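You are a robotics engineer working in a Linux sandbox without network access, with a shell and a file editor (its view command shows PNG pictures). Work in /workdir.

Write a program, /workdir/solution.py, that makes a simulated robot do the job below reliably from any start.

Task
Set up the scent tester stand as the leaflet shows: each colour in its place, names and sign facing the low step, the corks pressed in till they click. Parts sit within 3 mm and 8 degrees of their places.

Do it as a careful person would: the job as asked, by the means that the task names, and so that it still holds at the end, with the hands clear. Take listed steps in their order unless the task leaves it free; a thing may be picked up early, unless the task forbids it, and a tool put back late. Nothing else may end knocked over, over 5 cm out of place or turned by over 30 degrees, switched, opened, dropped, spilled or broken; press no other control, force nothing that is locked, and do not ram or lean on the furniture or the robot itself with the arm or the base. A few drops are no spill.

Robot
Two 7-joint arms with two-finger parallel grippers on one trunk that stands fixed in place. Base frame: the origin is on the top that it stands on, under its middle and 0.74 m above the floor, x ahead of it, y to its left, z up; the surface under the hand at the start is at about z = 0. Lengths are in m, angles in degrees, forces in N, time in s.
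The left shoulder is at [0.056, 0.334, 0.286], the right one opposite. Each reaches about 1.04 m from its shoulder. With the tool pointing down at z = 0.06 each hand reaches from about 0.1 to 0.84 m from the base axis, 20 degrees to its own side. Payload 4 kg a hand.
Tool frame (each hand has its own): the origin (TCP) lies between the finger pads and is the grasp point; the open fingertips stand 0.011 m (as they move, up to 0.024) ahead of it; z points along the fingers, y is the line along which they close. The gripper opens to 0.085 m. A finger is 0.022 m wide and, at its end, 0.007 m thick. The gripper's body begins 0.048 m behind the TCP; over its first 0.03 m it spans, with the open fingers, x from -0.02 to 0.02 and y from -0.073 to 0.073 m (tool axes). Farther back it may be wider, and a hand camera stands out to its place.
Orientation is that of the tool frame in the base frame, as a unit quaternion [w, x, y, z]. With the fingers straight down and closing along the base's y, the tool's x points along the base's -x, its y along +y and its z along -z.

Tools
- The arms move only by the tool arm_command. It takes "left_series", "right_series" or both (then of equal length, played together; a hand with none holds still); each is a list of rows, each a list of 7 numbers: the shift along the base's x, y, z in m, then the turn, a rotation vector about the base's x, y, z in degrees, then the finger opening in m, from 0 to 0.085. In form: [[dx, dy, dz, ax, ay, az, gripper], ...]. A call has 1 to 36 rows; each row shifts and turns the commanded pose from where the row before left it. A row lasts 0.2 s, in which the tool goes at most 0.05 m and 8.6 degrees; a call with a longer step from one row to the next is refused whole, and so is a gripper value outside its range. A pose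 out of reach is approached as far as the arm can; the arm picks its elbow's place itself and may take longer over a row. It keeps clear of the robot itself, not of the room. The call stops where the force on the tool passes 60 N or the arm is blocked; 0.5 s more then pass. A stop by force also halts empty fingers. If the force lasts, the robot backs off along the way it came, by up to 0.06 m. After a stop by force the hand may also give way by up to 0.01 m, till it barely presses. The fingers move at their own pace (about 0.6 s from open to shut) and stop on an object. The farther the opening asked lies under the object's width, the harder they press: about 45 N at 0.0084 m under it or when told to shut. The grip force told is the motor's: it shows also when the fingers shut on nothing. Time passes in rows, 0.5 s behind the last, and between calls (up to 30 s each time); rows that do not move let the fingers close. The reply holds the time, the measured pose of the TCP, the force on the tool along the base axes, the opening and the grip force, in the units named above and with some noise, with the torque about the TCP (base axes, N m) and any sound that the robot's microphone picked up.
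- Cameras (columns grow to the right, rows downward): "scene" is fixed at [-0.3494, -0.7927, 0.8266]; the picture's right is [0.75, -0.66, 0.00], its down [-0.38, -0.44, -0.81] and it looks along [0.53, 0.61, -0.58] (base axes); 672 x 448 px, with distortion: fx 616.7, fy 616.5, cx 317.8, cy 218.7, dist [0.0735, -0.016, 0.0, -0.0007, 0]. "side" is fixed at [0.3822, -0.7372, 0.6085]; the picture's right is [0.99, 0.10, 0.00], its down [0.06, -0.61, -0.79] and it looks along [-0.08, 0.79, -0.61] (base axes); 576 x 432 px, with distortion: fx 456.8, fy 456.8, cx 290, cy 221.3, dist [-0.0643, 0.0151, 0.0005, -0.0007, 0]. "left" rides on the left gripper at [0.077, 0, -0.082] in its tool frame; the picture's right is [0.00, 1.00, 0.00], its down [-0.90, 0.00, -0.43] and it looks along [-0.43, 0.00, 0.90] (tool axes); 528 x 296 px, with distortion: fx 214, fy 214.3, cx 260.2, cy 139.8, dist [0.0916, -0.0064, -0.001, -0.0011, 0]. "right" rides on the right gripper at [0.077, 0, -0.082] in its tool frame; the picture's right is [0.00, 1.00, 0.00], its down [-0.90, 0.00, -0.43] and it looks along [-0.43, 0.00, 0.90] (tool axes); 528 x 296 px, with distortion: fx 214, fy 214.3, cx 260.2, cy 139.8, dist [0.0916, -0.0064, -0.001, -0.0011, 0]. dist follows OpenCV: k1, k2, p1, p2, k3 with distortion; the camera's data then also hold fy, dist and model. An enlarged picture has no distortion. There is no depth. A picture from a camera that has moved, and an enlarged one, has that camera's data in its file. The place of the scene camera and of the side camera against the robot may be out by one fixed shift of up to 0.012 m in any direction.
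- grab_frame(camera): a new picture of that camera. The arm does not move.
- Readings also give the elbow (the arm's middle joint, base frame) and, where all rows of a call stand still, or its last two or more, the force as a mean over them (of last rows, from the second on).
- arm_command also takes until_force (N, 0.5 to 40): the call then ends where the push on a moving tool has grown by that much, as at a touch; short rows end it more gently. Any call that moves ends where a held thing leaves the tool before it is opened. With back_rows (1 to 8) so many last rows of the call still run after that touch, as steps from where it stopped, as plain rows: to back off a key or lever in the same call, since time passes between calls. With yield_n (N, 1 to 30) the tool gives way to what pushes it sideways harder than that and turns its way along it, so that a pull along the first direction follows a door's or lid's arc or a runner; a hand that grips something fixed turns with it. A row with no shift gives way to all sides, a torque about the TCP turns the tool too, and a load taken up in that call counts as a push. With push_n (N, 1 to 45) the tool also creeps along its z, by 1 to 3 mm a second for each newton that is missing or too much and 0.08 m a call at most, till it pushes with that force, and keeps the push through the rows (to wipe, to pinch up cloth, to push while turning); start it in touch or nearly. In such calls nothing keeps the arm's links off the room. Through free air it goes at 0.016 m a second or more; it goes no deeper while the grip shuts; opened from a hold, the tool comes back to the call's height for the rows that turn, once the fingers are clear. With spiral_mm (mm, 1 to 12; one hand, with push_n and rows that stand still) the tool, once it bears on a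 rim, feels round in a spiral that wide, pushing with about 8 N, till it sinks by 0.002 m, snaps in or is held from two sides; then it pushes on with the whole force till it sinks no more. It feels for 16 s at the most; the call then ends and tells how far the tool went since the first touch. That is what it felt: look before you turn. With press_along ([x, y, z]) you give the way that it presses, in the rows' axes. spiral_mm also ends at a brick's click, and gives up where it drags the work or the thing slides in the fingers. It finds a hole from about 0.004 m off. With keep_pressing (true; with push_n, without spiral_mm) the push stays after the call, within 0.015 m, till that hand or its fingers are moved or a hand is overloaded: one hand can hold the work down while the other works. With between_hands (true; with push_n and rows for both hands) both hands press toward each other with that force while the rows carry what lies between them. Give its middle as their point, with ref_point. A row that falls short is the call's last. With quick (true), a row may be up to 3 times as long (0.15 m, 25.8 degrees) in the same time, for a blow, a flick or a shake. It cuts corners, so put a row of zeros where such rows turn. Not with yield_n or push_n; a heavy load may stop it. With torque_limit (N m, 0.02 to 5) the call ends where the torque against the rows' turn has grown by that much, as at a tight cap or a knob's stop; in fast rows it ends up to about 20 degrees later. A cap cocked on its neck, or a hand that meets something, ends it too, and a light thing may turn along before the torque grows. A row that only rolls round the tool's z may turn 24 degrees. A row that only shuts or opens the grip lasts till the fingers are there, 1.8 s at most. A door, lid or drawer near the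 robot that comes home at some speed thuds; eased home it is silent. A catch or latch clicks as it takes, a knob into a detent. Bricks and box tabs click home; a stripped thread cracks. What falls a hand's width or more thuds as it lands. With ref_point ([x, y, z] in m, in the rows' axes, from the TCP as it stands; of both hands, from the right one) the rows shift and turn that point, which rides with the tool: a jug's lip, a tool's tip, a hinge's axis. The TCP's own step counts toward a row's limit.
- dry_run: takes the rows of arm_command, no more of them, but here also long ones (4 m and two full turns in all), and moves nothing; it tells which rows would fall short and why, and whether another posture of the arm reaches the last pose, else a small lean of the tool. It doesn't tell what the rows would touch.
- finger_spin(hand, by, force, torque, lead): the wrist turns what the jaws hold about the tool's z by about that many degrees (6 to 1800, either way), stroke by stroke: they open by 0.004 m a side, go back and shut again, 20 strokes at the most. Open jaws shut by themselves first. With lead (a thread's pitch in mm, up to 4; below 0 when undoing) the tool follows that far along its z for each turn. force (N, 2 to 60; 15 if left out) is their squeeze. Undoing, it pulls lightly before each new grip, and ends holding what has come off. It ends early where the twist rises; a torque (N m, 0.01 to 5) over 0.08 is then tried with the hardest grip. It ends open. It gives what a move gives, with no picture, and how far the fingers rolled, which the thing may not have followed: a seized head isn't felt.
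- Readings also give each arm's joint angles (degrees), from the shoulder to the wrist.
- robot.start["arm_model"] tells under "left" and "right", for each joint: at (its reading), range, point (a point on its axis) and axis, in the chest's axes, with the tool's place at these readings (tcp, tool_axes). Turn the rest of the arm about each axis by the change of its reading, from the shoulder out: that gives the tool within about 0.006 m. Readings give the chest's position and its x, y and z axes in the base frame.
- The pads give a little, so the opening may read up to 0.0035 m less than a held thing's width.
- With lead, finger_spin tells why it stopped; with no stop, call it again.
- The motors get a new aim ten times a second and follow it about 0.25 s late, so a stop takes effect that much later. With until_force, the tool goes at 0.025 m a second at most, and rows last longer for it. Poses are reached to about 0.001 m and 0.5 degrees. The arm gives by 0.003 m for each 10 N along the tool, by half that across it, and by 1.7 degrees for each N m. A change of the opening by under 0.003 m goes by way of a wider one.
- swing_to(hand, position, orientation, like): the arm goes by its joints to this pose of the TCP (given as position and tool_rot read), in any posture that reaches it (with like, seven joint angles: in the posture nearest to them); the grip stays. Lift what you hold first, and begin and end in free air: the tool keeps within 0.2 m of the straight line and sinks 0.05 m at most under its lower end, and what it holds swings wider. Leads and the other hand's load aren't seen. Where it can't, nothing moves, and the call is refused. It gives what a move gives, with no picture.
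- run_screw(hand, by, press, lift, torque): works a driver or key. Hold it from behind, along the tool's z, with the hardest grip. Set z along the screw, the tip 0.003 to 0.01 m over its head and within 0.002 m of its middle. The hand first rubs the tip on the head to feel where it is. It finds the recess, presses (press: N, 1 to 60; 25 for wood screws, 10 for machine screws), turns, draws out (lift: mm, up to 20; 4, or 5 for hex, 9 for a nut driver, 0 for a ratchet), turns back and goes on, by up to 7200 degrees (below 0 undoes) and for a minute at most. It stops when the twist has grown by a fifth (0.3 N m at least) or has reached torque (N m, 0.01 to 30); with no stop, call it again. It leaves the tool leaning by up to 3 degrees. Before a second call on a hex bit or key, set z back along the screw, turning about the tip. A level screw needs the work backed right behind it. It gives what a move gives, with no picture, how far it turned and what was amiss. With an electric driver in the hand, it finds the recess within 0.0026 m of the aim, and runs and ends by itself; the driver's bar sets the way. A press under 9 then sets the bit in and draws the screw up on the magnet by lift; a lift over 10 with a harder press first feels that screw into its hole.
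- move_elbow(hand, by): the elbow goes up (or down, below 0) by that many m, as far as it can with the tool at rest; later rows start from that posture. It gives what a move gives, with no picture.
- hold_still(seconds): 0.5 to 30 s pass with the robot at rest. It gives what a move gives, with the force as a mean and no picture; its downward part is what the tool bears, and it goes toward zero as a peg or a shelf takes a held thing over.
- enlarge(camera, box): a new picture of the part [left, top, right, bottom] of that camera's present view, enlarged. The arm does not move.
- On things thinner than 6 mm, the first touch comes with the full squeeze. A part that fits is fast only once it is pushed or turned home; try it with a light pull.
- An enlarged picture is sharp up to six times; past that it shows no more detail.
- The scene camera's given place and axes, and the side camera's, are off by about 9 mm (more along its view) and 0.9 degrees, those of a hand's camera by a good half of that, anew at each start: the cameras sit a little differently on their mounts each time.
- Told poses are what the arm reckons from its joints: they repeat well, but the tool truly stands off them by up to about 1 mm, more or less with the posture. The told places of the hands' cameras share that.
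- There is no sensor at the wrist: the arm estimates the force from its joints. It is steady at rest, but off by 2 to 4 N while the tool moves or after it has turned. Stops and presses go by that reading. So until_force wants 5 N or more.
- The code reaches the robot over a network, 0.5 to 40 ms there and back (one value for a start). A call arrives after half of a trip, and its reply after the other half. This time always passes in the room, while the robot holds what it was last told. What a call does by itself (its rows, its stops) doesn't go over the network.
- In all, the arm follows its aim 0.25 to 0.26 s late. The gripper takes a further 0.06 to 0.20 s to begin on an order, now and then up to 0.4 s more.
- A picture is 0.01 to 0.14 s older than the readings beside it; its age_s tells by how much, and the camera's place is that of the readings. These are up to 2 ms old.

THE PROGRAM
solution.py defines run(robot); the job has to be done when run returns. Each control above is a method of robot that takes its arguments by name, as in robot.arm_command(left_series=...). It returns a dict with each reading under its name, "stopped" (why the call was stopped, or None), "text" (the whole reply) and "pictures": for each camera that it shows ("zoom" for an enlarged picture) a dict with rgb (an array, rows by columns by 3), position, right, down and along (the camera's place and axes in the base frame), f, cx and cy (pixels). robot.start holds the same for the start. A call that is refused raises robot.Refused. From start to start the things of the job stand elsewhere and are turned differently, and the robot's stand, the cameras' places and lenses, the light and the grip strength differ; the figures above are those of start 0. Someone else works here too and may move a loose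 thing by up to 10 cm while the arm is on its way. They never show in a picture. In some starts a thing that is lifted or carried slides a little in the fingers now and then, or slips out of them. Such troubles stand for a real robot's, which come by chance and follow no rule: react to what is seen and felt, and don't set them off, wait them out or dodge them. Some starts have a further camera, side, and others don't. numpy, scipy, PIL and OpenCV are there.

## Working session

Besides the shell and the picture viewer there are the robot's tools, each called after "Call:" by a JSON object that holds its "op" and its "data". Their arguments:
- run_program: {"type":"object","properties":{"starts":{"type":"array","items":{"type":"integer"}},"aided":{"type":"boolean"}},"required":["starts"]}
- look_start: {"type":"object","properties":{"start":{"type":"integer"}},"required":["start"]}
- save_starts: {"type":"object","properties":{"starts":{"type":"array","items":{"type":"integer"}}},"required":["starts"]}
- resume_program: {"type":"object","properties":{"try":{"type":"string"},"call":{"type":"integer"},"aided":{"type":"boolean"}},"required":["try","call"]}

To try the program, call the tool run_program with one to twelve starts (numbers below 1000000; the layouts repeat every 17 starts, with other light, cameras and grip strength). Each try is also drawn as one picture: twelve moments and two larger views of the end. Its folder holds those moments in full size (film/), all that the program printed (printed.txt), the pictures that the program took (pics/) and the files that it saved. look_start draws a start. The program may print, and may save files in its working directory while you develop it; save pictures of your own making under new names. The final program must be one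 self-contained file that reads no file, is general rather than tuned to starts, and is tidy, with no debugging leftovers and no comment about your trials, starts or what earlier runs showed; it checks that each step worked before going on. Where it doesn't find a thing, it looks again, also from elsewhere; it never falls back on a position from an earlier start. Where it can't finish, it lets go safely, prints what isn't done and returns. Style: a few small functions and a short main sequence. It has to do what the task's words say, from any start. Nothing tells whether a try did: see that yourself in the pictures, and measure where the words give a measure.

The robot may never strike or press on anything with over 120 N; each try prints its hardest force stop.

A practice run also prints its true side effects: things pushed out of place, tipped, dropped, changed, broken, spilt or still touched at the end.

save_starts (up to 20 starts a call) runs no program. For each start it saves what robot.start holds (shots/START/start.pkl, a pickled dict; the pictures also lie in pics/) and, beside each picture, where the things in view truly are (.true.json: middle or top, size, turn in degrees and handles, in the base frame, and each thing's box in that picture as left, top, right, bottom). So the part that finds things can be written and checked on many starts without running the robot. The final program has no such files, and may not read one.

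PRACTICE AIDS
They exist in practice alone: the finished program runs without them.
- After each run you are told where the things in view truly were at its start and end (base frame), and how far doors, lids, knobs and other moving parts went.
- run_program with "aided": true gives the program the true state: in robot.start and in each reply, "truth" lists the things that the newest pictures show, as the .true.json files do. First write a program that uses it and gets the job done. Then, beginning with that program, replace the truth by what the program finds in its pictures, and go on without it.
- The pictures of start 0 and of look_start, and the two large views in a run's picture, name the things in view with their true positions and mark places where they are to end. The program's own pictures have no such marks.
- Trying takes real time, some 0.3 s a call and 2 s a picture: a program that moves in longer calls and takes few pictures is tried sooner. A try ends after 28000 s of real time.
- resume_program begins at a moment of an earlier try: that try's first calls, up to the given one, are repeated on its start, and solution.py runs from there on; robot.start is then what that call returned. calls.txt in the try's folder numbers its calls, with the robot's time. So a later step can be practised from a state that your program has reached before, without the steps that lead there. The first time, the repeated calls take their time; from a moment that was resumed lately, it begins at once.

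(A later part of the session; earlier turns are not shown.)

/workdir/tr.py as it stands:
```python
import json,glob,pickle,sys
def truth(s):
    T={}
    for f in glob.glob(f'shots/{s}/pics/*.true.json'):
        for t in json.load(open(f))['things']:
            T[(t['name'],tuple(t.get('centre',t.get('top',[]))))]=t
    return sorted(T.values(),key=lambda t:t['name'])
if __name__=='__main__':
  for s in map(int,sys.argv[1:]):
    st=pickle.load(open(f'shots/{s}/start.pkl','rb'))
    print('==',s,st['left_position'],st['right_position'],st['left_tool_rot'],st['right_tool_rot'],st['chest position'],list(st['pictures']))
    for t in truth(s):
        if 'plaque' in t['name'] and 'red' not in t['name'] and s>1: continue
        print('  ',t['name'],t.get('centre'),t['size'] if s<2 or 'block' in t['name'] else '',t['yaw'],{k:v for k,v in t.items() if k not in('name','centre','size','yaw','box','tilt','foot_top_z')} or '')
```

```bash
cd /workdir; cat src/b_vision.py
```

```text
# ---------------------------------------------------------------- pictures

CELL = 0.002
GRID = np.stack(np.meshgrid(np.arange(-0.16, 0.80, CELL), np.arange(-0.672, 0.672, CELL),
                            indexing='ij'), axis=-1)


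def on_plane(z):
    return np.dstack([GRID, np.full(GRID.shape[:2], z)])


class View:
    """A picture with its camera. `mount` is how the camera truly sits against its told pose."""

    def __init__(self, picture, mount=np.zeros(6)):
        self.data, self.rgb = picture, picture['rgb'].astype(np.float32)
        self.told = shift(*picture['position'])
        axes = np.column_stack([picture['right'], picture['down'], picture['along']])
        self.told[:3, :3] = Rotation.from_matrix(axes).as_matrix()
        self.free = np.ones(self.rgb.shape[:2], np.uint8)
        self.remount(mount)

    def remount(self, mount):
        self.pose = self.told @ nudge(mount)
        return self

    def project(self, points):
        x, y, z = np.moveaxis((points - self.pose[:3, 3]) @ self.pose[:3, :3], -1, 0)
        x, y = x / np.maximum(z, 1e-3), y / np.maximum(z, 1e-3)
        k1, k2, p1, p2, k3 = self.data.get('dist', np.zeros(5))
        r = np.minimum(x * x + y * y, 3)
        g = 1 + r * (k1 + r * (k2 + r * k3))
        u = self.data['f'] * (x * g + 2 * p1 * x * y + p2 * (r + 2 * x * x)) + self.data['cx']
        v = self.data.get('fy', self.data['f']) * (y * g + p1 * (r + 2 * y * y) + 2 * p2 * x * y)
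        return np.clip(np.stack([u, v + self.data['cy']], axis=-1), -1e4, 1e4)

    def sample(self, pixels):
        return cv2.remap(self.rgb, pixels.astype(np.float32), None, cv2.INTER_CUBIC,
                         borderMode=cv2.BORDER_REPLICATE)

    def shows(self, pixels):
        return cv2.remap(self.free, pixels.astype(np.float32), None, cv2.INTER_NEAREST) > 0

    def hide(self, solids):
        """Marks what lies behind these convex solids (each a set of points) as not seen."""
        for points in solids:
            hull = cv2.convexHull(self.project(points).round().astype(np.int32))
            cv2.fillConvexPoly(self.free, hull, 0)
        return self

    def white(self):
        """The colour of the table, which is grey."""
        pixels = self.project(on_plane(0)[80:350:4, 60:-60:4])
        seen = self.sample(pixels)[self.shows(pixels)]
        return np.median(seen, axis=0) if len(seen) > 20 else np.median(self.rgb, axis=(0, 1))


class Mosaic:
    """Views laid over each other on level planes, the nearest camera counting most."""

    def __init__(self, views):
        self.views, self.planes = views, {}

    def plane(self, z):
        """Edge directions (as doubled angles in complex form) and colours at height z."""
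        if z not in self.planes:
            points, edges, colours, total = on_plane(z), 0, 0, 1e-6
            for view in self.views:
                pixels = view.project(points)
                image = view.sample(pixels)
                weight = view.shows(pixels) / np.square(points - view.pose[:3, 3]).sum(axis=2) ** 2
                slope = cv2.Scharr(image, -1, 0, 1, scale=1 / 32) + 1j * cv2.Scharr(image, -1, 1, 0, scale=1 / 32)
                doubled = (slope * slope).sum(axis=2)
                edges = edges + weight * doubled / (np.abs(doubled) + 30)
                colours = colours + weight[..., None] * image / view.white()
                total = total + weight
            self.planes[z] = (edges / total).astype(np.complex64), (colours / total[..., None]).astype(np.float32)
        return self.planes[z]

    def colours(self, points):
        cells = ((points[:, :2] - GRID[0, 0]) / CELL).round().astype(int)
        return self.plane(round(points[0, 2], 3))[1][tuple(np.clip(cells, 0, np.array(GRID.shape[:2]) - 1).T)]

    def matches(self, model, yaws):
        """Yields, for each yaw, how well the model's level edges match at each cell."""
        heights = model[:, 2].round(3)
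        spectra = {z: fft.fft2(self.plane(z)[0]) for z in np.unique(heights)}
        for yaw in yaws:
            edges, total = placed(turn(z=yaw), model), 0
            for z, spectrum in spectra.items():
                rows, kernel = edges[heights == z], np.zeros_like(spectrum)
                np.add.at(kernel, tuple((rows[:, :2] / CELL).round().astype(int).T),
                          -(rows[:, 3] + 1j * rows[:, 4]) ** 2)
                total = total + spectrum * fft.fft2(kernel).conj()
            yield fft.ifft2(total).real / len(model)

    def search(self, model, yaws):
        """The pose on the table at which the model matches best."""
        _, cell, yaw = max((scores.max(), scores.argmax(), yaw) for yaw, scores in zip(yaws, self.matches(model, yaws)))
        return flat(*GRID.reshape(-1, 2)[cell], yaw)

    def dots(self):
        """How well the ring of twelve holes in the shaker's top matches at each cell."""
        x, y = np.mgrid[-8:9, -8:9] * CELL
        band = np.exp(-((np.hypot(x, y) - 0.014) / 0.0015) ** 2)
        band, wave = band / band.sum(), 12 * np.arctan2(y, x)
        grey = self.plane(SHAPES['shaker'].height)[1].mean(axis=2)
        fine = grey - cv2.GaussianBlur(grey, (0, 0), 2)
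        power = sum(cv2.filter2D(fine, -1, band * part(wave)) ** 2 for part in (np.cos, np.sin))
        return np.sqrt(2 * power / (cv2.filter2D(fine ** 2, -1, band) + 1e-4))


def find_edges(view, edges, reach):
    """For each edge point: the strongest edge within reach (pixels), its normal and a weight."""
    pixels = view.project(edges[:, :3])
    along = view.project(edges[:, :3] + 1e-4 * edges[:, 3:6]) - pixels
    along /= np.linalg.norm(along, axis=1, keepdims=True) + 1e-12
    normal = along[:, ::-1] * (-1, 1)
    steps = np.arange(-reach - 1.5, reach + 1.6, 0.5)
    probes = pixels[:, None] + steps[:, None] * normal[:, None]
    profile = sum(view.sample(probes + k * along[:, None]) for k in (-1, 0, 1)) / 3
    slope = (profile[:, 4:] - profile[:, :-4] + profile[:, 3:-1] - profile[:, 1:-3]) / 3
    strength = np.linalg.norm(slope, axis=2) * (edges[:, 6:] * slope.sum(axis=2) >= 0)
    before, at, after, steps = strength[:, :-2], strength[:, 1:-1], strength[:, 2:], steps[3:-3]
    peaks = at * (at >= before) * (at >= after) * (1 - 0.5 * (steps / reach) ** 2)
    k = np.arange(len(edges)), peaks.argmax(axis=1)
    offset = steps[k[1]] + 0.25 * (before - after)[k] / np.minimum((before - 2 * at + after)[k], -1e-6)
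    seen = view.shows(probes[:, len(steps) // 2 + np.array([0, 6])]).all(axis=1)
    found = seen & (peaks[k] > 4)
    return pixels + (found * offset)[:, None] * normal, normal, found * np.sqrt(np.minimum(at[k] / 25, 1)), seen


def fit(scene, spread, reaches):
    """Adjusts numbers (from 0, each expected within its spread) till scene(numbers), a list of
    (view, edges), lies on the pictured edges. Returns them and the share of edges that do."""
    spread = np.asarray(spread, float)
    x = np.zeros(len(spread))
    for reach in reaches:
        targets = [find_edges(view, edges, reach) for view, edges in scene(x * spread)]
        weight, seen = (np.concatenate([t[k] for t in targets]) for k in (2, 3))

        def misses(x):
            return np.concatenate([((view.project(edges[:, :3]) - t[0]) * t[1]).sum(axis=1)
                                   for (view, edges), t in zip(scene(x * spread), targets)])

        x = least_squares(lambda x: np.append(weight * misses(x), 0.3 * x), x,
                          loss='cauchy', f_scale=max(reach / 5, 0.3), max_nfev=8).x
    return x * spread, np.sum((weight > 0) & (np.abs(misses(x)) < 1)) / max(seen.sum(), len(seen) / 6)


def fit_pose(views, model, pose, spread, reaches):
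    """Fits a pose; spread is in mm and degrees, in the model's axes, with 0 for what is known."""
    free = np.flatnonzero(spread)

    def moved(x):
        return pose @ nudge(x @ np.eye(6)[free])

    x, share = fit(lambda x: [(view, placed(moved(x), model)) for view in views], np.take(spread, free), reaches)
    return moved(x), share


def fit_part(view, part, spread, reaches=(12, 8, 4, 2, 2), sunk=-1):
    """Fits a part's pose, turning it about its middle; its edges below the height `sunk` are hidden."""
    middle = shift(z=SHAPES[part.kind].height / 2)
    model = outline(part.kind, (inverse(part.pose) @ view.pose)[:3, 3])
    model = placed(inverse(middle), model[model[:, 2] > sunk])
    pose, share = fit_pose([view], model, part.pose @ middle, spread, reaches)
    return pose @ inverse(middle), share


def colour_distances(samples):
    """How far the samples' colour, with the table's as white, is from each named one."""
    hue, saturation, value = cv2.cvtColor(np.median(samples, axis=0)[None, None], cv2.COLOR_RGB2HSV)[0, 0]
    distances = {name: abs(wrap(hue - own)) / 60 + 4 * max(0, 0.3 - saturation) for name, own in HUES.items()}
    return {**distances, 'black': 2 * saturation + max(0, 2 * value - 1), 'white': 2 * saturation + max(0, 2 - 2 * value)}


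def colour_of(samples):
    distances = colour_distances(samples)
    return min(distances, key=distances.get)


def peaks(scores, least):
    cells = np.argwhere((scores == ndimage.maximum_filter(scores, 11)) & (scores > least))
    return sorted(((scores[i, j], *GRID[i, j]) for i, j in cells), reverse=True)


def find_standing(mosaic):
    """The jars, corks and shaker that stand on the table, the clearest first."""
    def colour(kind, x, y, radius):
        return colour_of(mosaic.colours(ring(radius, SHAPES[kind].height, x, y)))

    def tops(kind, radii, least):
        model = np.vstack([ring(radius, SHAPES[kind].height) for radius in radii])
        return peaks(next(mosaic.matches(model, [0])), least)

    found = [Part('jar', rim, shift(x, y)) for _, x, y in tops('jar', (0.019, 0.0135), 0.68)
             if (rim := colour('jar', x, y, 0.016)) in PLAN and colour('jar', x, y, 0.004) in ('white', 'cork')]
    found += [Part('cork', None, shift(x, y)) for _, x, y in tops('cork', (0.0158,), 0.7)
              if colour('cork', x, y, 0.011) == colour('cork', x, y, 0.004) == 'cork']
    found += [Part('shaker', None, shift(x, y)) for _, x, y in peaks(mosaic.dots(), 0.55)]
    return [part for k, part in enumerate(found) if all(gap(part.pose, other.pose) > 0.025 for other in found[:k])]


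def find_plates(mosaic, rack):
    """The sign, and the plaques told apart by their colours, in the full rack."""
    top = line((-0.02, 0, 0.032), (0.02, 0, 0.032), 0.002)[:, :3]
    distances = [colour_distances(mosaic.colours(apply(rack @ slot, top))) for slot in RACK_SLOTS]
    slots = linear_sum_assignment([[row[colour] for row in distances] for colour in PLAN])[1]
    return [Part('sign', None, rack @ RACK_SIGN)] + [
        Part('plaque', colour, rack @ RACK_SLOTS[slot]) for colour, slot in zip(PLAN, slots)]
```

```bash
cd /workdir; cat src/c_arm.py src/d_bench.py
```

```text
# ---------------------------------------------------------------- the arms

UPPER_ARM, FOREARM, WRIST = 0.4208, 0.3144, 0.3095
SIDES = {'left': 1, 'right': -1}
JOINT_LOW = np.array([-175, -126, -175, 2, -175, -117, -175])
JOINT_HIGH = np.array([175, 126, 175, 145, 175, 117, 175])
PARKED = np.array([0, -15, 0, 60, 0, 85, 0])
DOWN = turn(x=180)
CAMERA = shift(0.077, 0, -0.082) @ turn(y=-25.5) @ turn(z=90)
TABLE = Solid(shift(z=-0.1), Shape(3, 3, 0.1, False))
# The arms' feet and the post between them, each with some room round it.
ROBOT_SOLIDS = [Solid(shift(0.06, 0.33 * side), Shape(0.116, 0.116, 0.36, True)) for side in SIDES.values()] + [
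    Solid(shift(), Shape(0.116, 0.116, 0.09, True)), Solid(shift(-0.018, 0, 0.07), Shape(0.21, 0.07, 0.05, False)),
    Solid(shift(z=0.1) @ turn(y=-15), Shape(0.064, 0.064, 0.8, True))]


class Trouble(Exception):
    """A step did not work."""


def fingertip(opening):
    """How far the fingertips stand ahead of the TCP."""
    return np.sqrt(0.057 ** 2 - (opening / 2 - 0.006) ** 2) - 0.0328


def finger_solids(opening):
    inner, tip, solids = opening / 2, fingertip(opening), []
    for side in (1, -1):
        def level(half_x, near, far, z):
            return corners((-half_x, half_x), (side * near, side * far), (z,))
        joint = level(0.019, inner, inner + 0.031, tip - 0.047)
        solids += [np.vstack([level(0.011, inner, inner + 0.007, tip), level(0.011, inner, inner + 0.007, tip - 0.006)]),
                   np.vstack([level(0.011, inner, inner + 0.013, tip - 0.006), level(0.011, inner, inner + 0.013, tip - 0.047)]),
                   np.vstack([joint, level(0.019, 0.005, 0.062 + 0.18 * opening, -0.062 - 0.3 * opening)])]
    return solids


def skin(solids):
    """Points spread over solids, each given as two rectangles of four corners."""
    blends = [np.kron([1 - t, t], np.kron([1 - a, a], [1 - b, b]))
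              for t in np.linspace(0, 1, 7) for a in (0, 0.5, 1) for b in (0, 0.5, 1)]
    return np.vstack([np.array(blends) @ solid for solid in solids])


HAND_BODY = np.vstack(
    [skin([corners((-0.055, 0.055), (-0.02, 0.02), (-0.079, -0.117)), corners((0.055, 0.1), (-0.02, 0.02), (-0.078, -0.115)),
           corners((0.04, 0.083), (-0.047, 0.047), (-0.133, -0.175))])]
    + [ring(0.04 if z > -0.13 else 0.048 if z > -0.25 else 0.06, z, count=12)[:, :3]
       for z in np.arange(-0.085, -0.38, -0.03)])


def hand_points(opening):
    return np.vstack([skin(finger_solids(opening)), HAND_BODY])


def clearance(points, solids):
    """The least distance from the points to boxes and cylinders, up to 0.03; below 0 inside one."""
    least, middle = 0.03, points.mean(axis=0)
    span = np.linalg.norm(points - middle, axis=1).max()
    for pose, shape in solids:
        if np.linalg.norm(pose[:3, 3] - middle) > span + least + sum(shape[:3]):
            continue
        x, y, z = ((points - pose[:3, 3]) @ pose[:3, :3]).T
        sides = [np.hypot(x, y) - shape.length / 2] if shape.round else [
            np.abs(x) - shape.length / 2, np.abs(y) - shape.width / 2]
        out = np.array(sides + [np.abs(z - shape.height / 2) - shape.height / 2])
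        least = min(least, (np.linalg.norm(np.maximum(out, 0), axis=0) + np.minimum(out.max(axis=0), 0)).min())
    return least


def euler_zyz(pose, near):
    """Angles about z, y and z that give the pose's turn, the first within 90 of `near`."""
    first, second = heading(pose[:, 2]), np.degrees(np.arccos(np.clip(pose[2, 2], -1, 1)))
    if abs(wrap(first - near)) > 90:
        first, second = wrap(first + 180), -second
    return [first, second, heading((turn(y=-second) @ turn(z=-first) @ pose)[:, 0])]


def raised(pose, dz):
    return shift(z=dz) @ pose


def upright(x, y, z, yaw):
    return shift(x, y, z) @ turn(z=yaw) @ DOWN


class Arm:
    """One arm with its gripper and camera. `aim` is the pose that it was last sent to."""

    def __init__(self, robot, name):
        self.robot, self.name, self.side = robot, name, SIDES[name]
        self.shoulder = shift(0.06, 0.33 * self.side, 0.2858)
        self.ready = upright(0.35, 0.3 * self.side, 0.34, 0)
        self.signs = np.array([-self.side, 1, self.side, 1, self.side, 1, self.side])
        self.mount, self.opening, self.reading, self.heard = np.zeros(6), 0.085, robot.start, []
        self.aim = self.pose

    def call(self, control, **arguments):
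        """Works a control of the robot; returns why it was stopped, or None."""
        try:
            self.reading = getattr(self.robot, control)(**arguments)
        except self.robot.Refused as refusal:
            raise Trouble(f'{control} was refused: {refusal}') from refusal
        self.heard += re.findall(r'snap|pop', str(self.reading.get('heard')))
        return self.reading['stopped']

    def read(self, what):
        return np.array(self.reading[f'{self.name}_{what}'])

    @property
    def pose(self):
        pose = shift(*self.read('position'))
        pose[:3, :3] = Rotation.from_quat(self.read('tool_rot'), scalar_first=True).as_matrix()
        return pose

    def pose_at(self, joints):
        q = joints * self.signs
        return (self.shoulder @ turn(z=q[0]) @ turn(y=q[1]) @ turn(z=q[2]) @ shift(z=UPPER_ARM) @ turn(y=q[3])
                @ shift(z=FOREARM) @ turn(z=q[4]) @ turn(y=q[5]) @ turn(z=q[6] + 180) @ shift(z=WRIST))

    def joints_at(self, pose):
        """Elbow-up joint angles for the pose, or None if one would be at its limit."""
        wrist = apply(pose, (0, 0, -WRIST)) - self.shoulder[:3, 3]
        far = np.linalg.norm(wrist)
        if not 0.2 < far < UPPER_ARM + FOREARM - 0.008:
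            return None
        bend, rise, slope = np.degrees(np.arccos([
            (far ** 2 - UPPER_ARM ** 2 - FOREARM ** 2) / (2 * UPPER_ARM * FOREARM),
            (far ** 2 + UPPER_ARM ** 2 - FOREARM ** 2) / (2 * UPPER_ARM * far), wrist[2] / far]))
        hand = (turn(z=heading(wrist)) @ turn(y=slope - rise + bend)).T @ pose @ turn(z=180)
        joints = np.array([heading(wrist), slope - rise, 0, bend] + euler_zyz(hand, 0)) * self.signs
        return joints if np.all((joints > JOINT_LOW + 3) & (joints < JOINT_HIGH - 3)) else None

    def routes(self, start, end):
        """Yields ways from one set of joint angles to another, the lowest and shortest first."""
        def lifted(joints, dz):
            return self.joints_at(raised(self.pose_at(joints), dz))

        home = self.joints_at(self.ready)
        for lifts in sorted(itertools.product((0, 0.05, 0.11), repeat=2), key=sum):
            first, last = (lifted(q, dz) if dz else q for q, dz in zip((start, end), lifts))
            if first is not None and last is not None:
                for between in ([], [lifted((first + last) / 2, 0.06)], [np.append(home[:6], (first + last)[6] / 2)]):
                    if all(joints is not None for joints in between):
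                        yield [start] + [first] * bool(lifts[0]) + between + [last] * bool(lifts[1]) + [end]

    def swing(self, joints):
        pose = self.pose_at(joints)
        quaternion = Rotation.from_matrix(pose[:3, :3]).as_quat(scalar_first=True)
        stopped = self.call('swing_to', hand=self.name, position=pose[:3, 3].tolist(),
                            orientation=quaternion.tolist(), like=joints.tolist())
        self.aim = self.pose if stopped else pose
        if stopped:
            raise Trouble(stopped)

    def play(self, rows, **options):
        return self.call('arm_command', **{f'{self.name}_series': [[*row, self.opening] for row in rows]}, **options)

    def move(self, pose, step=0.015, **options):
        """Goes straight toward the pose; returns why it was stopped, or None."""
        way = pose[:3, 3] - self.aim[:3, 3]
        twist = Rotation.from_matrix(pose[:3, :3] @ self.aim[:3, :3].T).as_rotvec(degrees=True)
        count = int(np.clip(np.ceil(max(np.linalg.norm(way) / step, np.linalg.norm(twist) / 5)), 1, 36))
        stopped = self.play([(np.append(way, twist) / count).tolist()] * count, **options)
        short = (pose[:3, 3] - self.pose[:3, 3]) @ way / (way @ way + 1e-12) if stopped else 0
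        self.aim = shift(*-short * way) @ pose
        return stopped

    def go(self, pose, step=0.015, **options):
        """Goes straight to the pose, through what should be free air."""
        stopped = self.move(pose, step, **options)
        if stopped or np.linalg.norm((pose - self.pose)[:3, 3]) > 0.004:
            self.aim = self.pose
            raise Trouble(stopped or 'the arm fell short')

    def grip(self, opening):
        self.opening = min(float(opening), 0.085)
        self.play([[0] * 6])

    def look(self, points=None):
        """A picture with the arm at rest: the whole one, or enlarged round the points."""
        self.call('hold_still', seconds=0.5)
        if points is None:
            picture = self.robot.grab_frame(camera=self.name)['pictures'][self.name]
        else:
            whole = View(self.robot.start['pictures'][self.name])
            whole.pose = self.pose @ CAMERA @ nudge(self.mount)
            pixels, size = whole.project(points), np.array(whole.free.shape[::-1])
            low, high = np.clip([pixels.min(axis=0) - 8, pixels.max(axis=0) + 8], 0, size)
            half = size / 2 * np.clip(((high - low) / size).max(), 1 / 4, 0.95)
            middle = np.clip((low + high) / 2, half, size - half)
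            frame = np.round([*(middle - half), *(middle + half)]).astype(int).tolist()
            picture = self.robot.enlarge(camera=self.name, box=frame)['pictures']['zoom']
        fingers = finger_solids(float(self.read('width')))
        return View(picture, self.mount).hide([apply(self.pose, solid) for solid in fingers])

# ---------------------------------------------------------------- the bench

HOVER = 0.06
Plan = namedtuple('Plan', 'cost arm grip pick')


def opening_for(kind):
    return SHAPES[kind].width + (0.011 if SHAPES[kind].round else 0.007)


def grip_on(kind, yaw, lean):
    """The tool's pose in the frame of a part that it holds by the top."""
    shape = SHAPES[kind]
    depth = GRIP_DEPTH[kind] - 0.011 * abs(np.sin(np.radians(lean)))
    return shift(z=shape.height - depth) @ turn(z=yaw) @ DOWN @ turn(y=lean) @ shift(z=-fingertip(shape.width))


def carried(base, solids):
    return [] if base is None else [Solid(base @ pose, shape) for pose, shape in solids]


def steps_along(route, step):
    """Joint angles along a route, no farther apart than the step."""
    return [joints for a, b in itertools.pairwise(route)
            for joints in np.linspace(a, b, 2 + int(np.abs((b - a) / step).max()))[1:]]


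class Bench:
    """What is known of the table and all on it, and the ways of the arms over it."""

    def __init__(self, robot):
        self.arms = [Arm(robot, name) for name in SIDES]
        self.arm = self.block = self.rack = self.leaflet = self.held = None
        self.loose, self.seated, self.barred = [], [], []

    def fixtures(self):
        return (ROBOT_SOLIDS + carried(self.block, BLOCK_SOLIDS) + carried(self.rack, RACK_SOLIDS)
                + carried(self.leaflet, LEAFLET_SOLIDS))

    def on_block(self):
        return [Part(kind, colour, self.block @ SEATS[kind, colour]) for kind, colour in self.seated]

    def solids(self, but=None):
        return ([TABLE] + self.fixtures() + carried(self.leaflet, ROOM_SOLIDS)
                + [solid_of(part) for part in self.loose + self.on_block() if part is not but])

    def body(self):
        """Points of the working hand and of what it holds, in the tool's frame."""
        if self.held is None:
            return hand_points(self.arm.opening)
        return np.vstack([hand_points(SHAPES[self.held.kind].width), hull(solid_of(self.held))])

    def use(self, arm):
        """Parks the working arm, high and out of the way, and brings this one."""
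        if arm is not self.arm:
            if self.arm is not None:
                self.travel(self.arm.ready)
                self.arm.swing(PARKED)
            self.arm = arm
            if arm is not None:
                arm.swing(arm.joints_at(arm.ready))

    def travel(self, goal):
        """Swings the working arm to the pose, by the simplest way that keeps well clear of everything."""
        arm, body = self.arm, self.body()
        solids = self.solids() + [TABLE._replace(pose=raised(TABLE.pose, 0.04))]
        start, end = arm.read('joint angles'), arm.joints_at(goal)
        if end is None:
            raise Trouble('a pose is out of reach')

        def room(steps):
            return min(clearance(apply(arm.pose_at(joints), body), solids) for joints in steps)

        best, enough = (-1, None), min(0.025, room([start, end]) - 0.002)
        for route in arm.routes(start, end):
            this = room(steps_along(route, (3, 3, 5, 3, 5, 5, 10)))
            best = (this, route) if this > best[0] + 0.001 else best
            if best[0] >= enough:
                break
        note('  travel room', round(best[0], 4), round(enough, 4), len(best[1])) if best[0] < enough else 0
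        if best[0] < min(enough, 0.003):
            raise Trouble('there is no free way')
        for joints in steps_along(best[1], (60, 60, 360, 360, 360, 360, 360)):
            arm.swing(joints)

    def best_tool_pose(self, arm, part, grip, solids):
        """The cost and the pose of the tool that holds the part there with the most room round it."""
        hand = hand_points(opening_for(part.kind))
        best, roll = (np.inf, None), arm.read('joint angles')[6]
        for yaw in range(0, 360, 15) if SHAPES[part.kind].round else (0,):
            tool = part.pose @ turn(z=yaw) @ grip
            column = [raised(tool, dz) for dz in np.linspace(0, HOVER, 4)]
            joints = [arm.joints_at(pose) for pose in column[::3]]
            if any(q is None for q in joints) or any(
                    arm is other and np.abs(tool - pose).max() < 0.1 for other, pose in self.barred):
                continue
            room = min(clearance(apply(pose, hand), solids) for pose in column)
            cost = 1000 * max(0, 0.006 - room) + abs(joints[0][6] - roll) / 200 + max(0, abs(joints[0][6]) - 150) / 20
            if room > -0.004 and cost < best[0]:
                best = cost, tool
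        return best

    def plan(self, part, seat):
        """The arm and the grip that suit both where the part is and its seat."""
        best, solids = Plan(np.inf, None, None, None), self.solids(but=part)
        for lean in (0, 12, -12, 22, -22, 32, -32):
            for arm, yaw in itertools.product(self.arms, (0,) if SHAPES[part.kind].round else (0, 180)):
                cost, grip = abs(lean) / 3 + 2 * (arm is not self.arm), grip_on(part.kind, yaw, lean)
                if cost < best.cost:
                    pick_cost, pick = self.best_tool_pose(arm, part, grip, solids)
                    if cost + pick_cost < best.cost:
                        cost += pick_cost + self.best_tool_pose(arm, part._replace(pose=seat), grip, solids)[0]
                        best = Plan(cost, arm, grip, pick) if cost < best.cost else best
        if best.arm is None:
            raise Trouble(f'no hand can get at the {part.kind}')
        note('  plan', best.arm.name, round(best.cost, 1), 'grip', six(inverse(DOWN) @ best.grip), 'yaw', round(heading(best.pick[:, 0])))
        return best
```

```bash
cd /workdir; cat src/e_job.py; cat dev/tail.py; cat dev/h.py; cat ev.sh
```

```text
# ---------------------------------------------------------------- finding the parts


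def around(pose, half, height):
    return apply(pose, corners((-half, half), (-half, half), (0, height)))


def sweep(bench):
    """Views of the table from along the working arm's side of it."""
    views = []
    for y in (0.38, 0.22, 0.06, -0.1):
        bench.travel(upright(0.35, y * bench.arm.side, 0.32, -90 * bench.arm.side))
        views.append(bench.arm.look())
    return views


def calibrate(bench):
    """Finds how the working hand's camera sits, and the block's exact pose, from four views of the block."""
    arm, block, views = bench.arm, bench.block, []
    outward = heading(block[:3, 3] - arm.shoulder[:3, 3])
    for yaw, aside in ((-90, 0.05), (-90, -0.05), (0, 0), (90, 0)):
        pose = upright(*block[:2, 3], 0.19, outward + yaw * arm.side) @ shift(0.025, aside)
        if arm.joints_at(pose) is not None:
            bench.travel(pose)
            views.append(arm.look(placed(block, BLOCK_EDGES)[:, :3]))

    def moved(x):
        return block @ nudge([x[6], x[7], 0, 0, 0, x[8]])

    x, share = fit(lambda x: [(view.remount(x[:6]), placed(moved(x), BLOCK_EDGES)) for view in views],
                   [4, 4, 4, 0.5, 0.5, 0.5, 10, 10, 3], [20, 16, 12, 8, 6, 4, 3, 2, 2])
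    note('calib', arm.name, x, share, xyy(moved(x)))
    if share < 0.75:
        raise Trouble('the block was not found')
    arm.mount, bench.block = x[:6], moved(x)


def find_leaflet(mosaic):
    pose = mosaic.search(LEAFLET_LINES, range(-110, -69, 2))
    return fit_pose(mosaic.views, LEAFLET_EDGES, pose, [20, 5, 0, 0, 0, 2], [16, 8, 4, 2, 2])[0]


def take_stock(bench, views):
    """Brings the list of round parts on the table up to date with these views."""
    hidden = [hull(solid) for solid in bench.fixtures() + [solid_of(part) for part in bench.on_block()]]
    found = find_standing(Mosaic([view.hide(hidden) for view in views]))
    for part in reversed(found):
        bench.loose = [other for other in bench.loose if not SHAPES[other.kind].round or (
            gap(other.pose, part.pose) > 0.025 and (part.kind == 'cork' or other[:2] != part[:2]))]
        bench.loose.insert(0, part)
    note('stock', [(p.kind, p.colour, *(p.pose[:2, 3] * 1000).round().astype(int).tolist()) for p in found])


def survey(bench):
    """Finds the block, the leaflet, the rack and all parts."""
    views = []
    for arm in bench.arms:
        bench.use(arm)
        new = sweep(bench)
        if not views:
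            mosaic = Mosaic(new)
            bench.block, bench.leaflet = mosaic.search(BLOCK_EDGES, range(0, 360, 3)), find_leaflet(mosaic)
        calibrate(bench)
        views += [view.remount(arm.mount) for view in new]
    mosaic = Mosaic(views)
    bench.leaflet = find_leaflet(mosaic)
    bench.rack, share = fit_pose(views, RACK_EDGES, mosaic.search(RACK_EDGES, range(0, 360, 3)), [3, 3, 0, 0, 0, 2], [4, 2, 2])
    note('rack', xyy(bench.rack), share, 'leaflet', xyy(bench.leaflet))
    if share < 0.5:
        raise Trouble('the rack was not found')
    bench.loose = find_plates(mosaic, bench.rack)
    take_stock(bench, views)


def look_round(bench, spot):
    """Looks at the table round a spot from two sides."""
    arm, views = bench.arm, []
    outward = heading(spot[:3, 3] - arm.shoulder[:3, 3])
    for yaw in (-70, 70):
        poses = [upright(*(spot[:2, 3] + share * (arm.ready - spot)[:2, 3]), 0.28, outward + yaw) for share in (0, 0.25, 0.5, 1)]
        bench.travel(next(pose for pose in poses if arm.joints_at(pose) is not None
                          and clearance(apply(pose, bench.body()), bench.solids()) > 0.02))
        views.append(arm.look())
    take_stock(bench, views)


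def find(bench, kind, colour):
    """A loose part for this seat. Where none is known, the table is searched again."""
    for arm in [None] + sorted(bench.arms, key=lambda arm: arm is not bench.arm):
        if arm is not None:
            bench.use(arm)
            take_stock(bench, sweep(bench))
        parts = [part for part in bench.loose if part.kind == kind and part.colour in (colour, None)]
        if parts:
            return min(parts, key=lambda part: gap(part.pose, bench.arm.ready))
    raise Trouble('it was not found')


# ---------------------------------------------------------------- moving the parts


def pick(bench, part, seat):
    """Takes the part up, after a close look at where it is."""
    _, arm, grip, tool = bench.plan(part, seat)
    shape = SHAPES[part.kind]
    bench.use(arm)
    arm.grip(opening_for(part.kind))
    bench.travel(raised(tool, HOVER))
    view = arm.look(around(part.pose, shape.length / 2 + 0.012, shape.height))
    pose, share = fit_part(view, part, [3, 3, 0, 0, 0, 0 if shape.round else 1], sunk=-1 if shape.round else 0.013)
    note('  seen', six(inverse(part.pose) @ pose), round(share, 2), truth_of(arm, part.kind, part.colour, pose))
    bench.loose = [other for other in bench.loose if other is not part]
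    bench.last_seen = part
    if share < 0.5 or gap(pose, part.pose) > 0.008:
        raise Trouble('it is not where it was')
    tool = pose @ inverse(part.pose) @ tool
    arm.go(raised(tool, 0.04))
    arm.go(tool, step=0.004, until_force=8)
    arm.grip(0)
    if abs(arm.read('width') - shape.width) > 0.003:
        raise Trouble('the grip missed it')
    bench.held = part._replace(pose=inverse(grip))
    arm.go(raised(tool, HOVER), step=0.006)
    arm.look(hull(solid_of(part._replace(pose=arm.pose @ bench.held.pose))))
    true_slide(part, arm.pose @ bench.held.pose)


def look_at_seat(bench, seat):
    """Measures, in one picture, where the block is and how the held part sits in the fingers."""
    arm, part = bench.arm, bench.held
    shape = SHAPES[part.kind]
    in_air = part._replace(pose=arm.pose @ part.pose)
    view = arm.look(np.vstack([around(seat, 0.06, HOLE), hull(solid_of(in_air))]))
    in_air = part._replace(pose=arm.pose @ part.pose)
    pose, share = fit_part(view, in_air, [3, 0.5, 3, 0, 4, 0], (8, 6, 4, 2, 2))
    view.hide([hull(solid_of(other)) for other in bench.on_block() + [in_air]])
    block, block_share = fit_pose([view], BLOCK_EDGES, bench.block, [3, 3, 0, 0, 0, 1], (8, 4, 2, 2))
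    note('  in hand', six(inverse(in_air.pose) @ pose), round(share, 2), 'block', six(inverse(bench.block) @ block)[[0, 1, 5]], round(block_share, 2), truth_of(arm, part.kind, part.colour, pose))
    bench.slid = true_slide(part, in_air.pose)
    if arm.read('width') < 0.002:
        raise Trouble('it fell')
    if block_share < 0.5:
        raise Trouble('the block is not where it was')
    bench.block = block


def put(bench, key):
    """Sets the held part into its seat, and lets go."""
    arm, part = bench.arm, bench.held
    seat = bench.block @ SEATS[key]
    _, tool = bench.best_tool_pose(arm, part._replace(pose=seat), inverse(part.pose), bench.solids())
    if tool is None:
        raise Trouble('the hand cannot get at the seat')
    bench.travel(raised(tool, HOVER))
    arm.go(raised(tool, 0.035), until_force=10)
    look_at_seat(bench, seat)
    tool = bench.block @ SEATS[key] @ inverse(seat) @ tool
    tool = raised(tool, bench.slid)
    arm.move(raised(tool, 0.015), until_force=10)
    arm.heard.clear()
    arm.move(raised(tool, -0.005), step=0.002, until_force=8)
    note('  stop', six(inverse(tool) @ arm.pose), arm.heard)
    if arm.pose[2, 3] - tool[2, 3] > 0.003:
        arm.play([[0] * 6] * 3, push_n=10, spiral_mm=4, press_along=[0, 0, -1])
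        arm.aim = arm.pose
        note('  spiral', six(inverse(tool) @ arm.pose), arm.heard, arm.reading['text'].split('\n')[-1])
    if part.kind == 'cork' and 'snap' not in arm.heard:
        arm.move(raised(arm.aim, -0.01), step=0.001, until_force=18)
        note('  press', six(inverse(tool) @ arm.pose), arm.heard)
    arm.grip(opening_for(part.kind))
    bench.held = None
    arm.go(raised(arm.aim, HOVER))
    seat = bench.block @ SEATS[key]
    view = arm.look(around(seat, SHAPES[part.kind].length / 2 + 0.012, SHAPES[part.kind].height + 0.01))
    pose, share = fit_part(view, part._replace(pose=seat), [2, 2, 3, 0, 0, 0], (8, 4, 2, 2), sunk=0 if part.kind == 'cork' else HOLE)
    note('  check', six(inverse(seat) @ pose), round(share, 2), arm.heard, truth_of(arm, part.kind, key[1], pose))
    bench.seated.append(key)


def recover(bench):
    arm = bench.arm
    arm.call('hold_still', seconds=1)
    arm.look()
    bench.held = None
    arm.grip(max(arm.opening, arm.read('width') + 0.008))
    arm.move(raised(arm.aim, HOVER))
    arm.grip(0.085)
    look_round(bench, arm.aim)


def install(bench, kind, colour=None):
    for _ in range(2):
        note('==', kind, colour)
        try:
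            pick(bench, find(bench, kind, colour), bench.block @ SEATS[kind, colour])
            put(bench, (kind, colour))
            return
        except Trouble as trouble:
            note('TROUBLE', trouble, truth_of(bench.arm, kind, colour, None))
            try:
                recover(bench)
            except Trouble as trouble:
                note('TROUBLE IN RECOVER', trouble)
            if 'not found' in str(locals().get('trouble')):
                break
    print('not done', kind, colour)


def run(robot):
    bench = Bench(robot)
    bench.use(bench.arms[1])
    survey(bench)
    for kind in ('plaque', 'jar', 'cork'):
        for colour in PLAN:
            install(bench, kind, colour)
    install(bench, 'sign')
    install(bench, 'shaker')
    bench.use(None)


# ---- development wrapper
import pickle as _pickle, time as _time, traceback as _tb
_log = open('log.txt', 'w'); _full = open('full.txt', 'w'); _n = [0]
np.set_printoptions(precision=4, suppress=True, linewidth=200)
def note(*a):
    print(_n[0], *a, file=_log, flush=True); print(*a, file=_full, flush=True)
def _detail(*a):
    print(*a, file=_full, flush=True)
def xyy(p):
    return np.array([*(p[:3, 3] * 1000), heading(p[:, 0])]).round(2)
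def six(p):
    return np.array([*(p[:3, 3] * 1000), *Rotation.from_matrix(p[:3, :3]).as_rotvec(degrees=True)]).round(2)
_truth = {}
def truth_of(arm, kind, colour, pose):
    name = {'plaque': f'{colour} name plaque', 'jar': f'{colour} scent tester', 'sign': 'tester sign', 'shaker': 'steel shaker'}.get(kind)
    t = _truth.get(name)
    if t is None: return ''
    if pose is None: return t
    return f"| T {((apply(pose, (0, 0, SHAPES[kind].height / 2)) - t['centre']) * 1000).round(1)} {t['tilt']}"
def _name(kind, colour):
    return {'plaque': f'{colour} name plaque', 'jar': f'{colour} scent tester', 'sign': 'tester sign', 'shaker': 'steel shaker'}.get(kind)
def true_slide(part, pose):
    t = _truth.get(_name(part.kind, part.colour))
    if t is None: return 0
    d = t['centre'] - apply(pose, (0, 0, SHAPES[part.kind].height / 2))
    if np.linalg.norm(d) > 0.0028 or t['tilt'] > 1: note('  SLID', (d * 1000).round(1), t['tilt'], t['yaw'])
    return -d[2] if -0.03 < d[2] < -0.002 else 0
def _watch(new, r):
    for t in new:
        o = _truth.get(t['name'])
        if o and t['tilt'] + o['tilt'] < 1000 and (np.linalg.norm(np.subtract(t['centre'], o['centre'])) > 0.003 or abs(t['tilt'] - o['tilt']) > 3):
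            if (t['foot_top_z'][0] < 0.008 or t['tilt'] > 10 or 'block' in t['name']):
                note('  MOVED', t['name'], o['centre'], o['yaw'], o['tilt'], '->', t['centre'], t['yaw'], t['tilt'])
class _Proxy:
    def __init__(s, robot):
        s.r, s.start, s.Refused, s.n, s.rec = robot, robot.start, robot.Refused, 0, []
    def __getattr__(s, name):
        def call(**kw):
            s.n += 1; _n[0] = s.n
            try:
                r = getattr(s.r, name)(**kw)
            except s.Refused as e:
                note(f'  #{s.n} {name} REFUSED {e}'); s.rec.append((name, kw, str(e))); raise
            keep = dict(r)
            _watch(r.get('truth') or [], r)
            _truth.update({t['name']: t for t in r.get('truth') or []})
            if r.get('pictures'):
                keep['pictures'] = {k: {**p, 'rgb': cv2.imencode('.png', p['rgb'])[1]} for k, p in r['pictures'].items()}
            s.rec.append((name, kw, keep))
            h = kw.get('hand') or kw.get('camera') or ('left' if 'left_series' in kw else 'right')
            extra = {k: v for k, v in r.items() if not k.startswith(('left_', 'right_', 'chest', 'text', 'truth', 'time', 'stopped', 'pictures', 'left joints', 'right joints', 'taken')) and 'times; it' not in k}
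            opts = {k: v for k, v in kw.items() if not k.endswith('series') and k not in ('hand', 'position', 'orientation', 'like', 'camera')}
            if r.get('stopped'): r = {**r}; short = str(r['stopped'])[:110]
            if name != 'hold_still' or extra:
                (note if (r.get('stopped') and 'as was asked' not in r['stopped']) or (extra and set(extra) != {'heard'}) or extra.get('heard', 'snap') != 'snap' else _detail)(f'  #{s.n} {name[:7]} {h[0]}', opts or '', *([f"t={r['time']} p={r[h+'_position']} F={r[h+'_contact_force']} w={r[h+'_width']} g={r[h+'_grasp_force']}"] if 'time' in r else []), 'STOP ' + short if r.get('stopped') else '', extra or '')
            return r
        return call
_run = run
def run(robot):
    p = _Proxy(robot)
    _truth.update({t['name']: t for t in robot.start.get('truth') or []})
    try:
        _run(p)
    except BaseException:
        note(_tb.format_exc()); raise
    finally:
        _pickle.dump((robot.start, p.rec), open('rec.pkl', 'wb'))
# offline harness: execs the sources, loads recorded calls
import pickle,sys,glob,os,time
sys.path.insert(0,'/workdir')
for f in sorted(glob.glob('/workdir/src/[a-z]_*.py')): exec(compile(open(f).read(),f,'exec'))
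from dev.io_ import save,tile
np.set_printoptions(precision=3,suppress=True,linewidth=200)
def note(*a): print(*a)
def xyy(p): return np.array([*(p[:3,3]*1000),heading(p[:,0])]).round(2)
def six(p): return np.array([*(p[:3,3]*1000),*Rotation.from_matrix(p[:3,:3]).as_rotvec(degrees=True)]).round(2)
class Rec:
    def __init__(s,run):
        s.start,s.rec=pickle.load(open(sorted(glob.glob(f'/workdir/runs/{run}/rec.pkl')+glob.glob(f'/workdir/runs/{run}_*/rec.pkl'))[0],'rb'))
    def reading(s,n):
        for k in range(n-1,-1,-1):
            if isinstance(s.rec[k][2],dict) and 'left_position' in s.rec[k][2]: return s.rec[k][2]
        return s.start
    def arm(s,n,name=None):
        a=Arm(s,name or s.rec[n-1][1]['camera']); a.reading=s.reading(n); return a
    def view(s,n,mount=np.zeros(6)):
        name,kw,r=s.rec[n-1]; p=dict(list(r['pictures'].values())[0]); p['rgb']=cv2.imdecode(p['rgb'],1)
        v=View(p,mount)
        if kw['camera'] in SIDES:
            a=s.arm(n); v.hide([apply(a.pose,q) for q in finger_solids(float(a.read('width')))])
        return v
    def pics(s): return [i+1 for i,(n,kw,r) in enumerate(s.rec) if n in('enlarge','grab_frame')]
def draw(v,edges,k=2,col=(0,255,0),im=None):
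    if im is None: im=cv2.resize(v.rgb,None,fx=k,fy=k,interpolation=cv2.INTER_CUBIC).clip(0,255).astype(np.uint8)
    for p in v.project(edges[:,:3]): cv2.circle(im,tuple((((p+.5)*k-.5)*16).astype(int).tolist()),16,col,-1,cv2.LINE_AA,4)
    return im
import re
from tr import truth
def mounts(run):
    t=open(sorted(glob.glob(f'/workdir/runs/{run}/log.txt')+glob.glob(f'/workdir/runs/{run}_*/log.txt'))[0]).read()
    return {n:np.array(v.split(),float)[:6] for n,v in re.findall(r'calib (\w+) \[(.*?)\]',t)}
def survey_views(run):
    R=Rec(run); m=mounts(run)
    return [R.view(n,m[R.rec[n-1][1]['camera']]) for n in R.pics() if R.rec[n-1][0]=='grab_frame'][:8]
KINDS={'scent tester':'jar','name plaque':'plaque','tester sign':'sign','steel shaker':'shaker','tester cork':'cork'}
def true_parts(tl):
    out=[]
    for t in tl:
        for k,kind in KINDS.items():
            if t['name'].endswith(k):
                col=t['name'].split()[0] if kind in('jar','plaque') else None
                out.append((Part(kind,col,shift(*t['centre'])@turn(z=t['yaw'])@shift(z=-SHAPES[kind].height/2)),t))
    return out
def runs(*pre): return sorted(os.path.basename(d) for p in pre for d in glob.glob(f'/workdir/runs/{p}_*'))
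#!/bin/sh
for d in "$@"; do echo "--- $d"; awk '/==/{h=$3" "$4} /SLID|MOVED|TROUBLE|spiral \[|press|travel|REFUSED|heard|STOP|Error|!!/{print h": "$0}' runs/$d/log.txt | sed "s/{'name.*centre/c/; s/'size.*'yaw/yaw/; s/, 'foot.*//; s/; the commanded pose.*measured one//; s/stopped \(in row [0-9]* \)*([a-z]* hand): //; s/scent tester/jar/; s/name plaque/plq/" | grep -v "push_n" | cut -c1-170; done
```

View /workdir/start0/pics/000_scene.png

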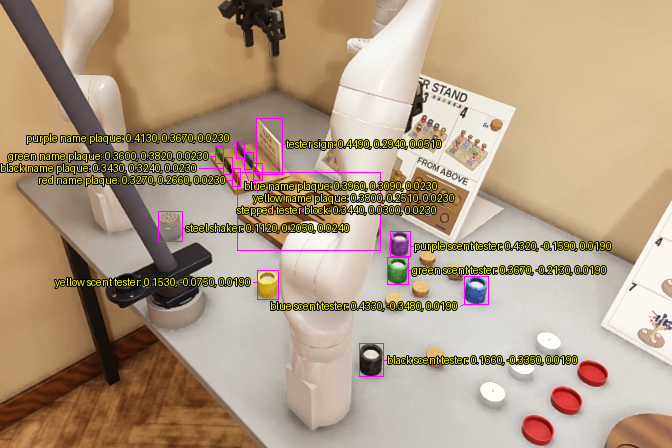

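```bash
cd /workdir; ls runs; ls runs/012_start0; ls runs/012_start0/film | head -20; cat dev/io_.py; head -c 3000 runs/012_start0/log.txt; cat runs/012_start0/printed.txt | tail -40
```

```text
002_start1
003_start1
004_start0
005_start0
005_start11
005_start5
006_start0
007_start0
008_start0
009_start1
009_start11
009_start13
009_start2
009_start3
009_start6
009_start8
009_start9
010_start1
011_start1
012_start0
012_start10
012_start12
012_start14
012_start15
012_start2
012_start3
012_start4
012_start5
012_start7
calls.txt
film
film.png
full.txt
log.txt
pics
printed.txt
rec.pkl
solution.py
00_0s.png
01_32s.png
02_74s.png
03_103s.png
04_134s.png
05_177s.png
06_248s.png
07_310s.png
08_387s.png
09_482s.png
10_664s.png
11_751s.png
import json,glob,cv2,numpy as np,os
def load(path):
    path=path[:-4] if path.endswith('.png') else path
    d=json.load(open(path+'.json'))
    d={k:(np.array(v) if isinstance(v,list) else v) for k,v in d.items()}
    d['rgb']=cv2.imread(path+'.png')[:,:,::-1].copy()
    return d
def pics(run,suffix=''):
    return [p for p in sorted(glob.glob(f'runs/{run}/pics/*{suffix}.png')) if '/000_' not in p]
def save(path,rgb): cv2.imwrite(path,np.clip(rgb,0,255).astype(np.uint8)[:,:,::-1])
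def tile(ims,cols):
    H=max(i.shape[0] for i in ims);W=max(i.shape[1] for i in ims)
    M=np.zeros(((len(ims)+cols-1)//cols*H,cols*W,3),np.uint8)
    for k,i in enumerate(ims): M[k//cols*H:k//cols*H+i.shape[0],k%cols*W:k%cols*W+i.shape[1]]=np.clip(i,0,255)
    return M
28 calib left [-0.2699 -5.4334  3.2555 -0.1146  0.1515  0.4765  4.5198 -1.489  -0.0061] 0.9714817110973342 [344.51  29.48   0.   -90.01]
55 calib right [-4.6837  0.9223  0.8271 -0.2047  0.1903  1.2532  0.8529 -0.3417 -0.2024] 0.9734403953057443 [344.17  28.63   0.   -90.21]
55 rack [ 396.47  307.36    0.   -106.1 ] 0.8912337662337663 leaflet [520.1  -16.45   0.   -88.  ]
55 stock [('jar', 'yellow', 152, -76), ('jar', 'blue', 432, -350), ('jar', 'green', 366, -214), ('jar', 'purple', 432, -160), ('jar', 'red', 132, -232), ('jar', 'black', 164, -334), ('cork', None, 452, -288), ('cork', None, 446, -224), ('cork', None, 224, -162), ('cork', None, 254, -400), ('cork', None, 364, -274), ('cork', None, 302, -264), ('shaker', None, 112, 204)]
55 == plaque red
55   plan right 1.1 grip [  -0.      0.    -46.09   -0.      0.   -180.  ] yaw 74
59   seen [ 0.12  0.21 -0.    0.    0.    0.39] 0.79 | T [ 0.2 -1.2  0. ] 0
69   in hand [ 0.78 -0.8  -0.62 -0.    0.13 -0.  ] 0.61 block [ 0.25 -0.14  0.04] 0.95 | T [-0.5 -2.2 -0.3] 0
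71   stop [ 0.33 -0.2   0.39 -0.08 -0.24 -0.  ] []
75   check [-2.4   0.17  6.41  0.    0.   -0.  ] 0.92 [] | T [0.5 0.8 6.4] 0
75 == plaque blue
75   plan left 6.8 grip [  0.     0.   -46.09   0.     0.     0.  ] yaw -106
82   seen [-1.65 -0.16 -0.    0.    0.    0.01] 0.93 | T [ 0.8 -0.   0. ] 0
93   in hand [-0.41  0.83 -1.34 -0.   -0.13  0.  ] 0.86 block [-0.97  0.57  0.19] 0.95 | T [ 0.9  0.6 -1.4] 0
95   stop [-0.24  0.59 -0.51  0.24  0.08  0.35] []
99   check [1.33 0.01 3.01 0.   0.   0.  ] 0.98 [] | T [ 0.6 -1.   3. ] 0
99 == plaque green
99   plan left 0.4 grip [  0.     0.   -46.09   0.     0.     0.  ] yaw -106
104   seen [-1.36 -0.2  -0.    0.    0.    0.08] 0.98 | T [ 0.5 -0.4  0. ] 0
115   in hand [-0.89  0.4  -0.98  0.   -0.22 -0.  ] 1.0 block [-0.32 -0.15 -0.03] 0.96 | T [ 0.5  1.4 -0.8] 0
117   stop [-0.23  0.15  0.19 -0.08  0.08 -0.01] []
121   check [1.4  0.38 2.96 0.   0.   0.  ] 0.98 [] | T [ 0.8 -1.7  3. ] 0
121 == plaque yellow
121   plan left 4.3 grip [  0.     0.   -46.09   0.     0.     0.  ] yaw -106
126   seen [-1.68  0.16 -0.    0.    0.    0.18] 1.0 | T [0.5 0.3 0. ] 0
137   in hand [ 1.49  0.42 -0.54 -0.    1.51 -0.  ] 0.91 block [-0.09  0.12 -0.02] 0.95 | T [ 0.7 -2.2  4.3] 0
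137   SLID [-0.3  0.2 -4.8] 0 -90.0
139   stop [ 0.07  0.02  0.    0.   -0.    0.13] []
143   check [ 1.36  0.16  0.97  0.    0.   -0.  ] 0.96 [] | T [ 0.7 -0.6  1. ] 0
143 == plaque black
143   plan left 0.4 grip [  0.     0.   -46.09   0.     0.     0.  ] yaw -106
148   seen [-1.43  0.21 -0.    0.    0.    0.83] 0.81 | T [ 1.2 -0.1  0. ] 0
158   in hand [ 3.4   0.45  0.41 -0.   -5.39 -0.  ] 0.86 block [ 0.44 -0.1  -0.02] 1.0 | T [ 0.1 -1.8  5.3] 0
158   SLID [ 0.4  0.  -5. ] 0 -90.0
160   stop [ 0.11  0.04 -0.3   0.08  0.08  0.11] []
164   check [-0.69  0.43 -1.37  0.    0.    0.  ] 0.71 [] | T [ 1.   1.1 -1.4] 0
164 == plaque purple
164   plan left 4.5 grip [  0.     0.   -46.09   0.     0.     0.  ] yaw -106
169   seen [-1.58 -0
```

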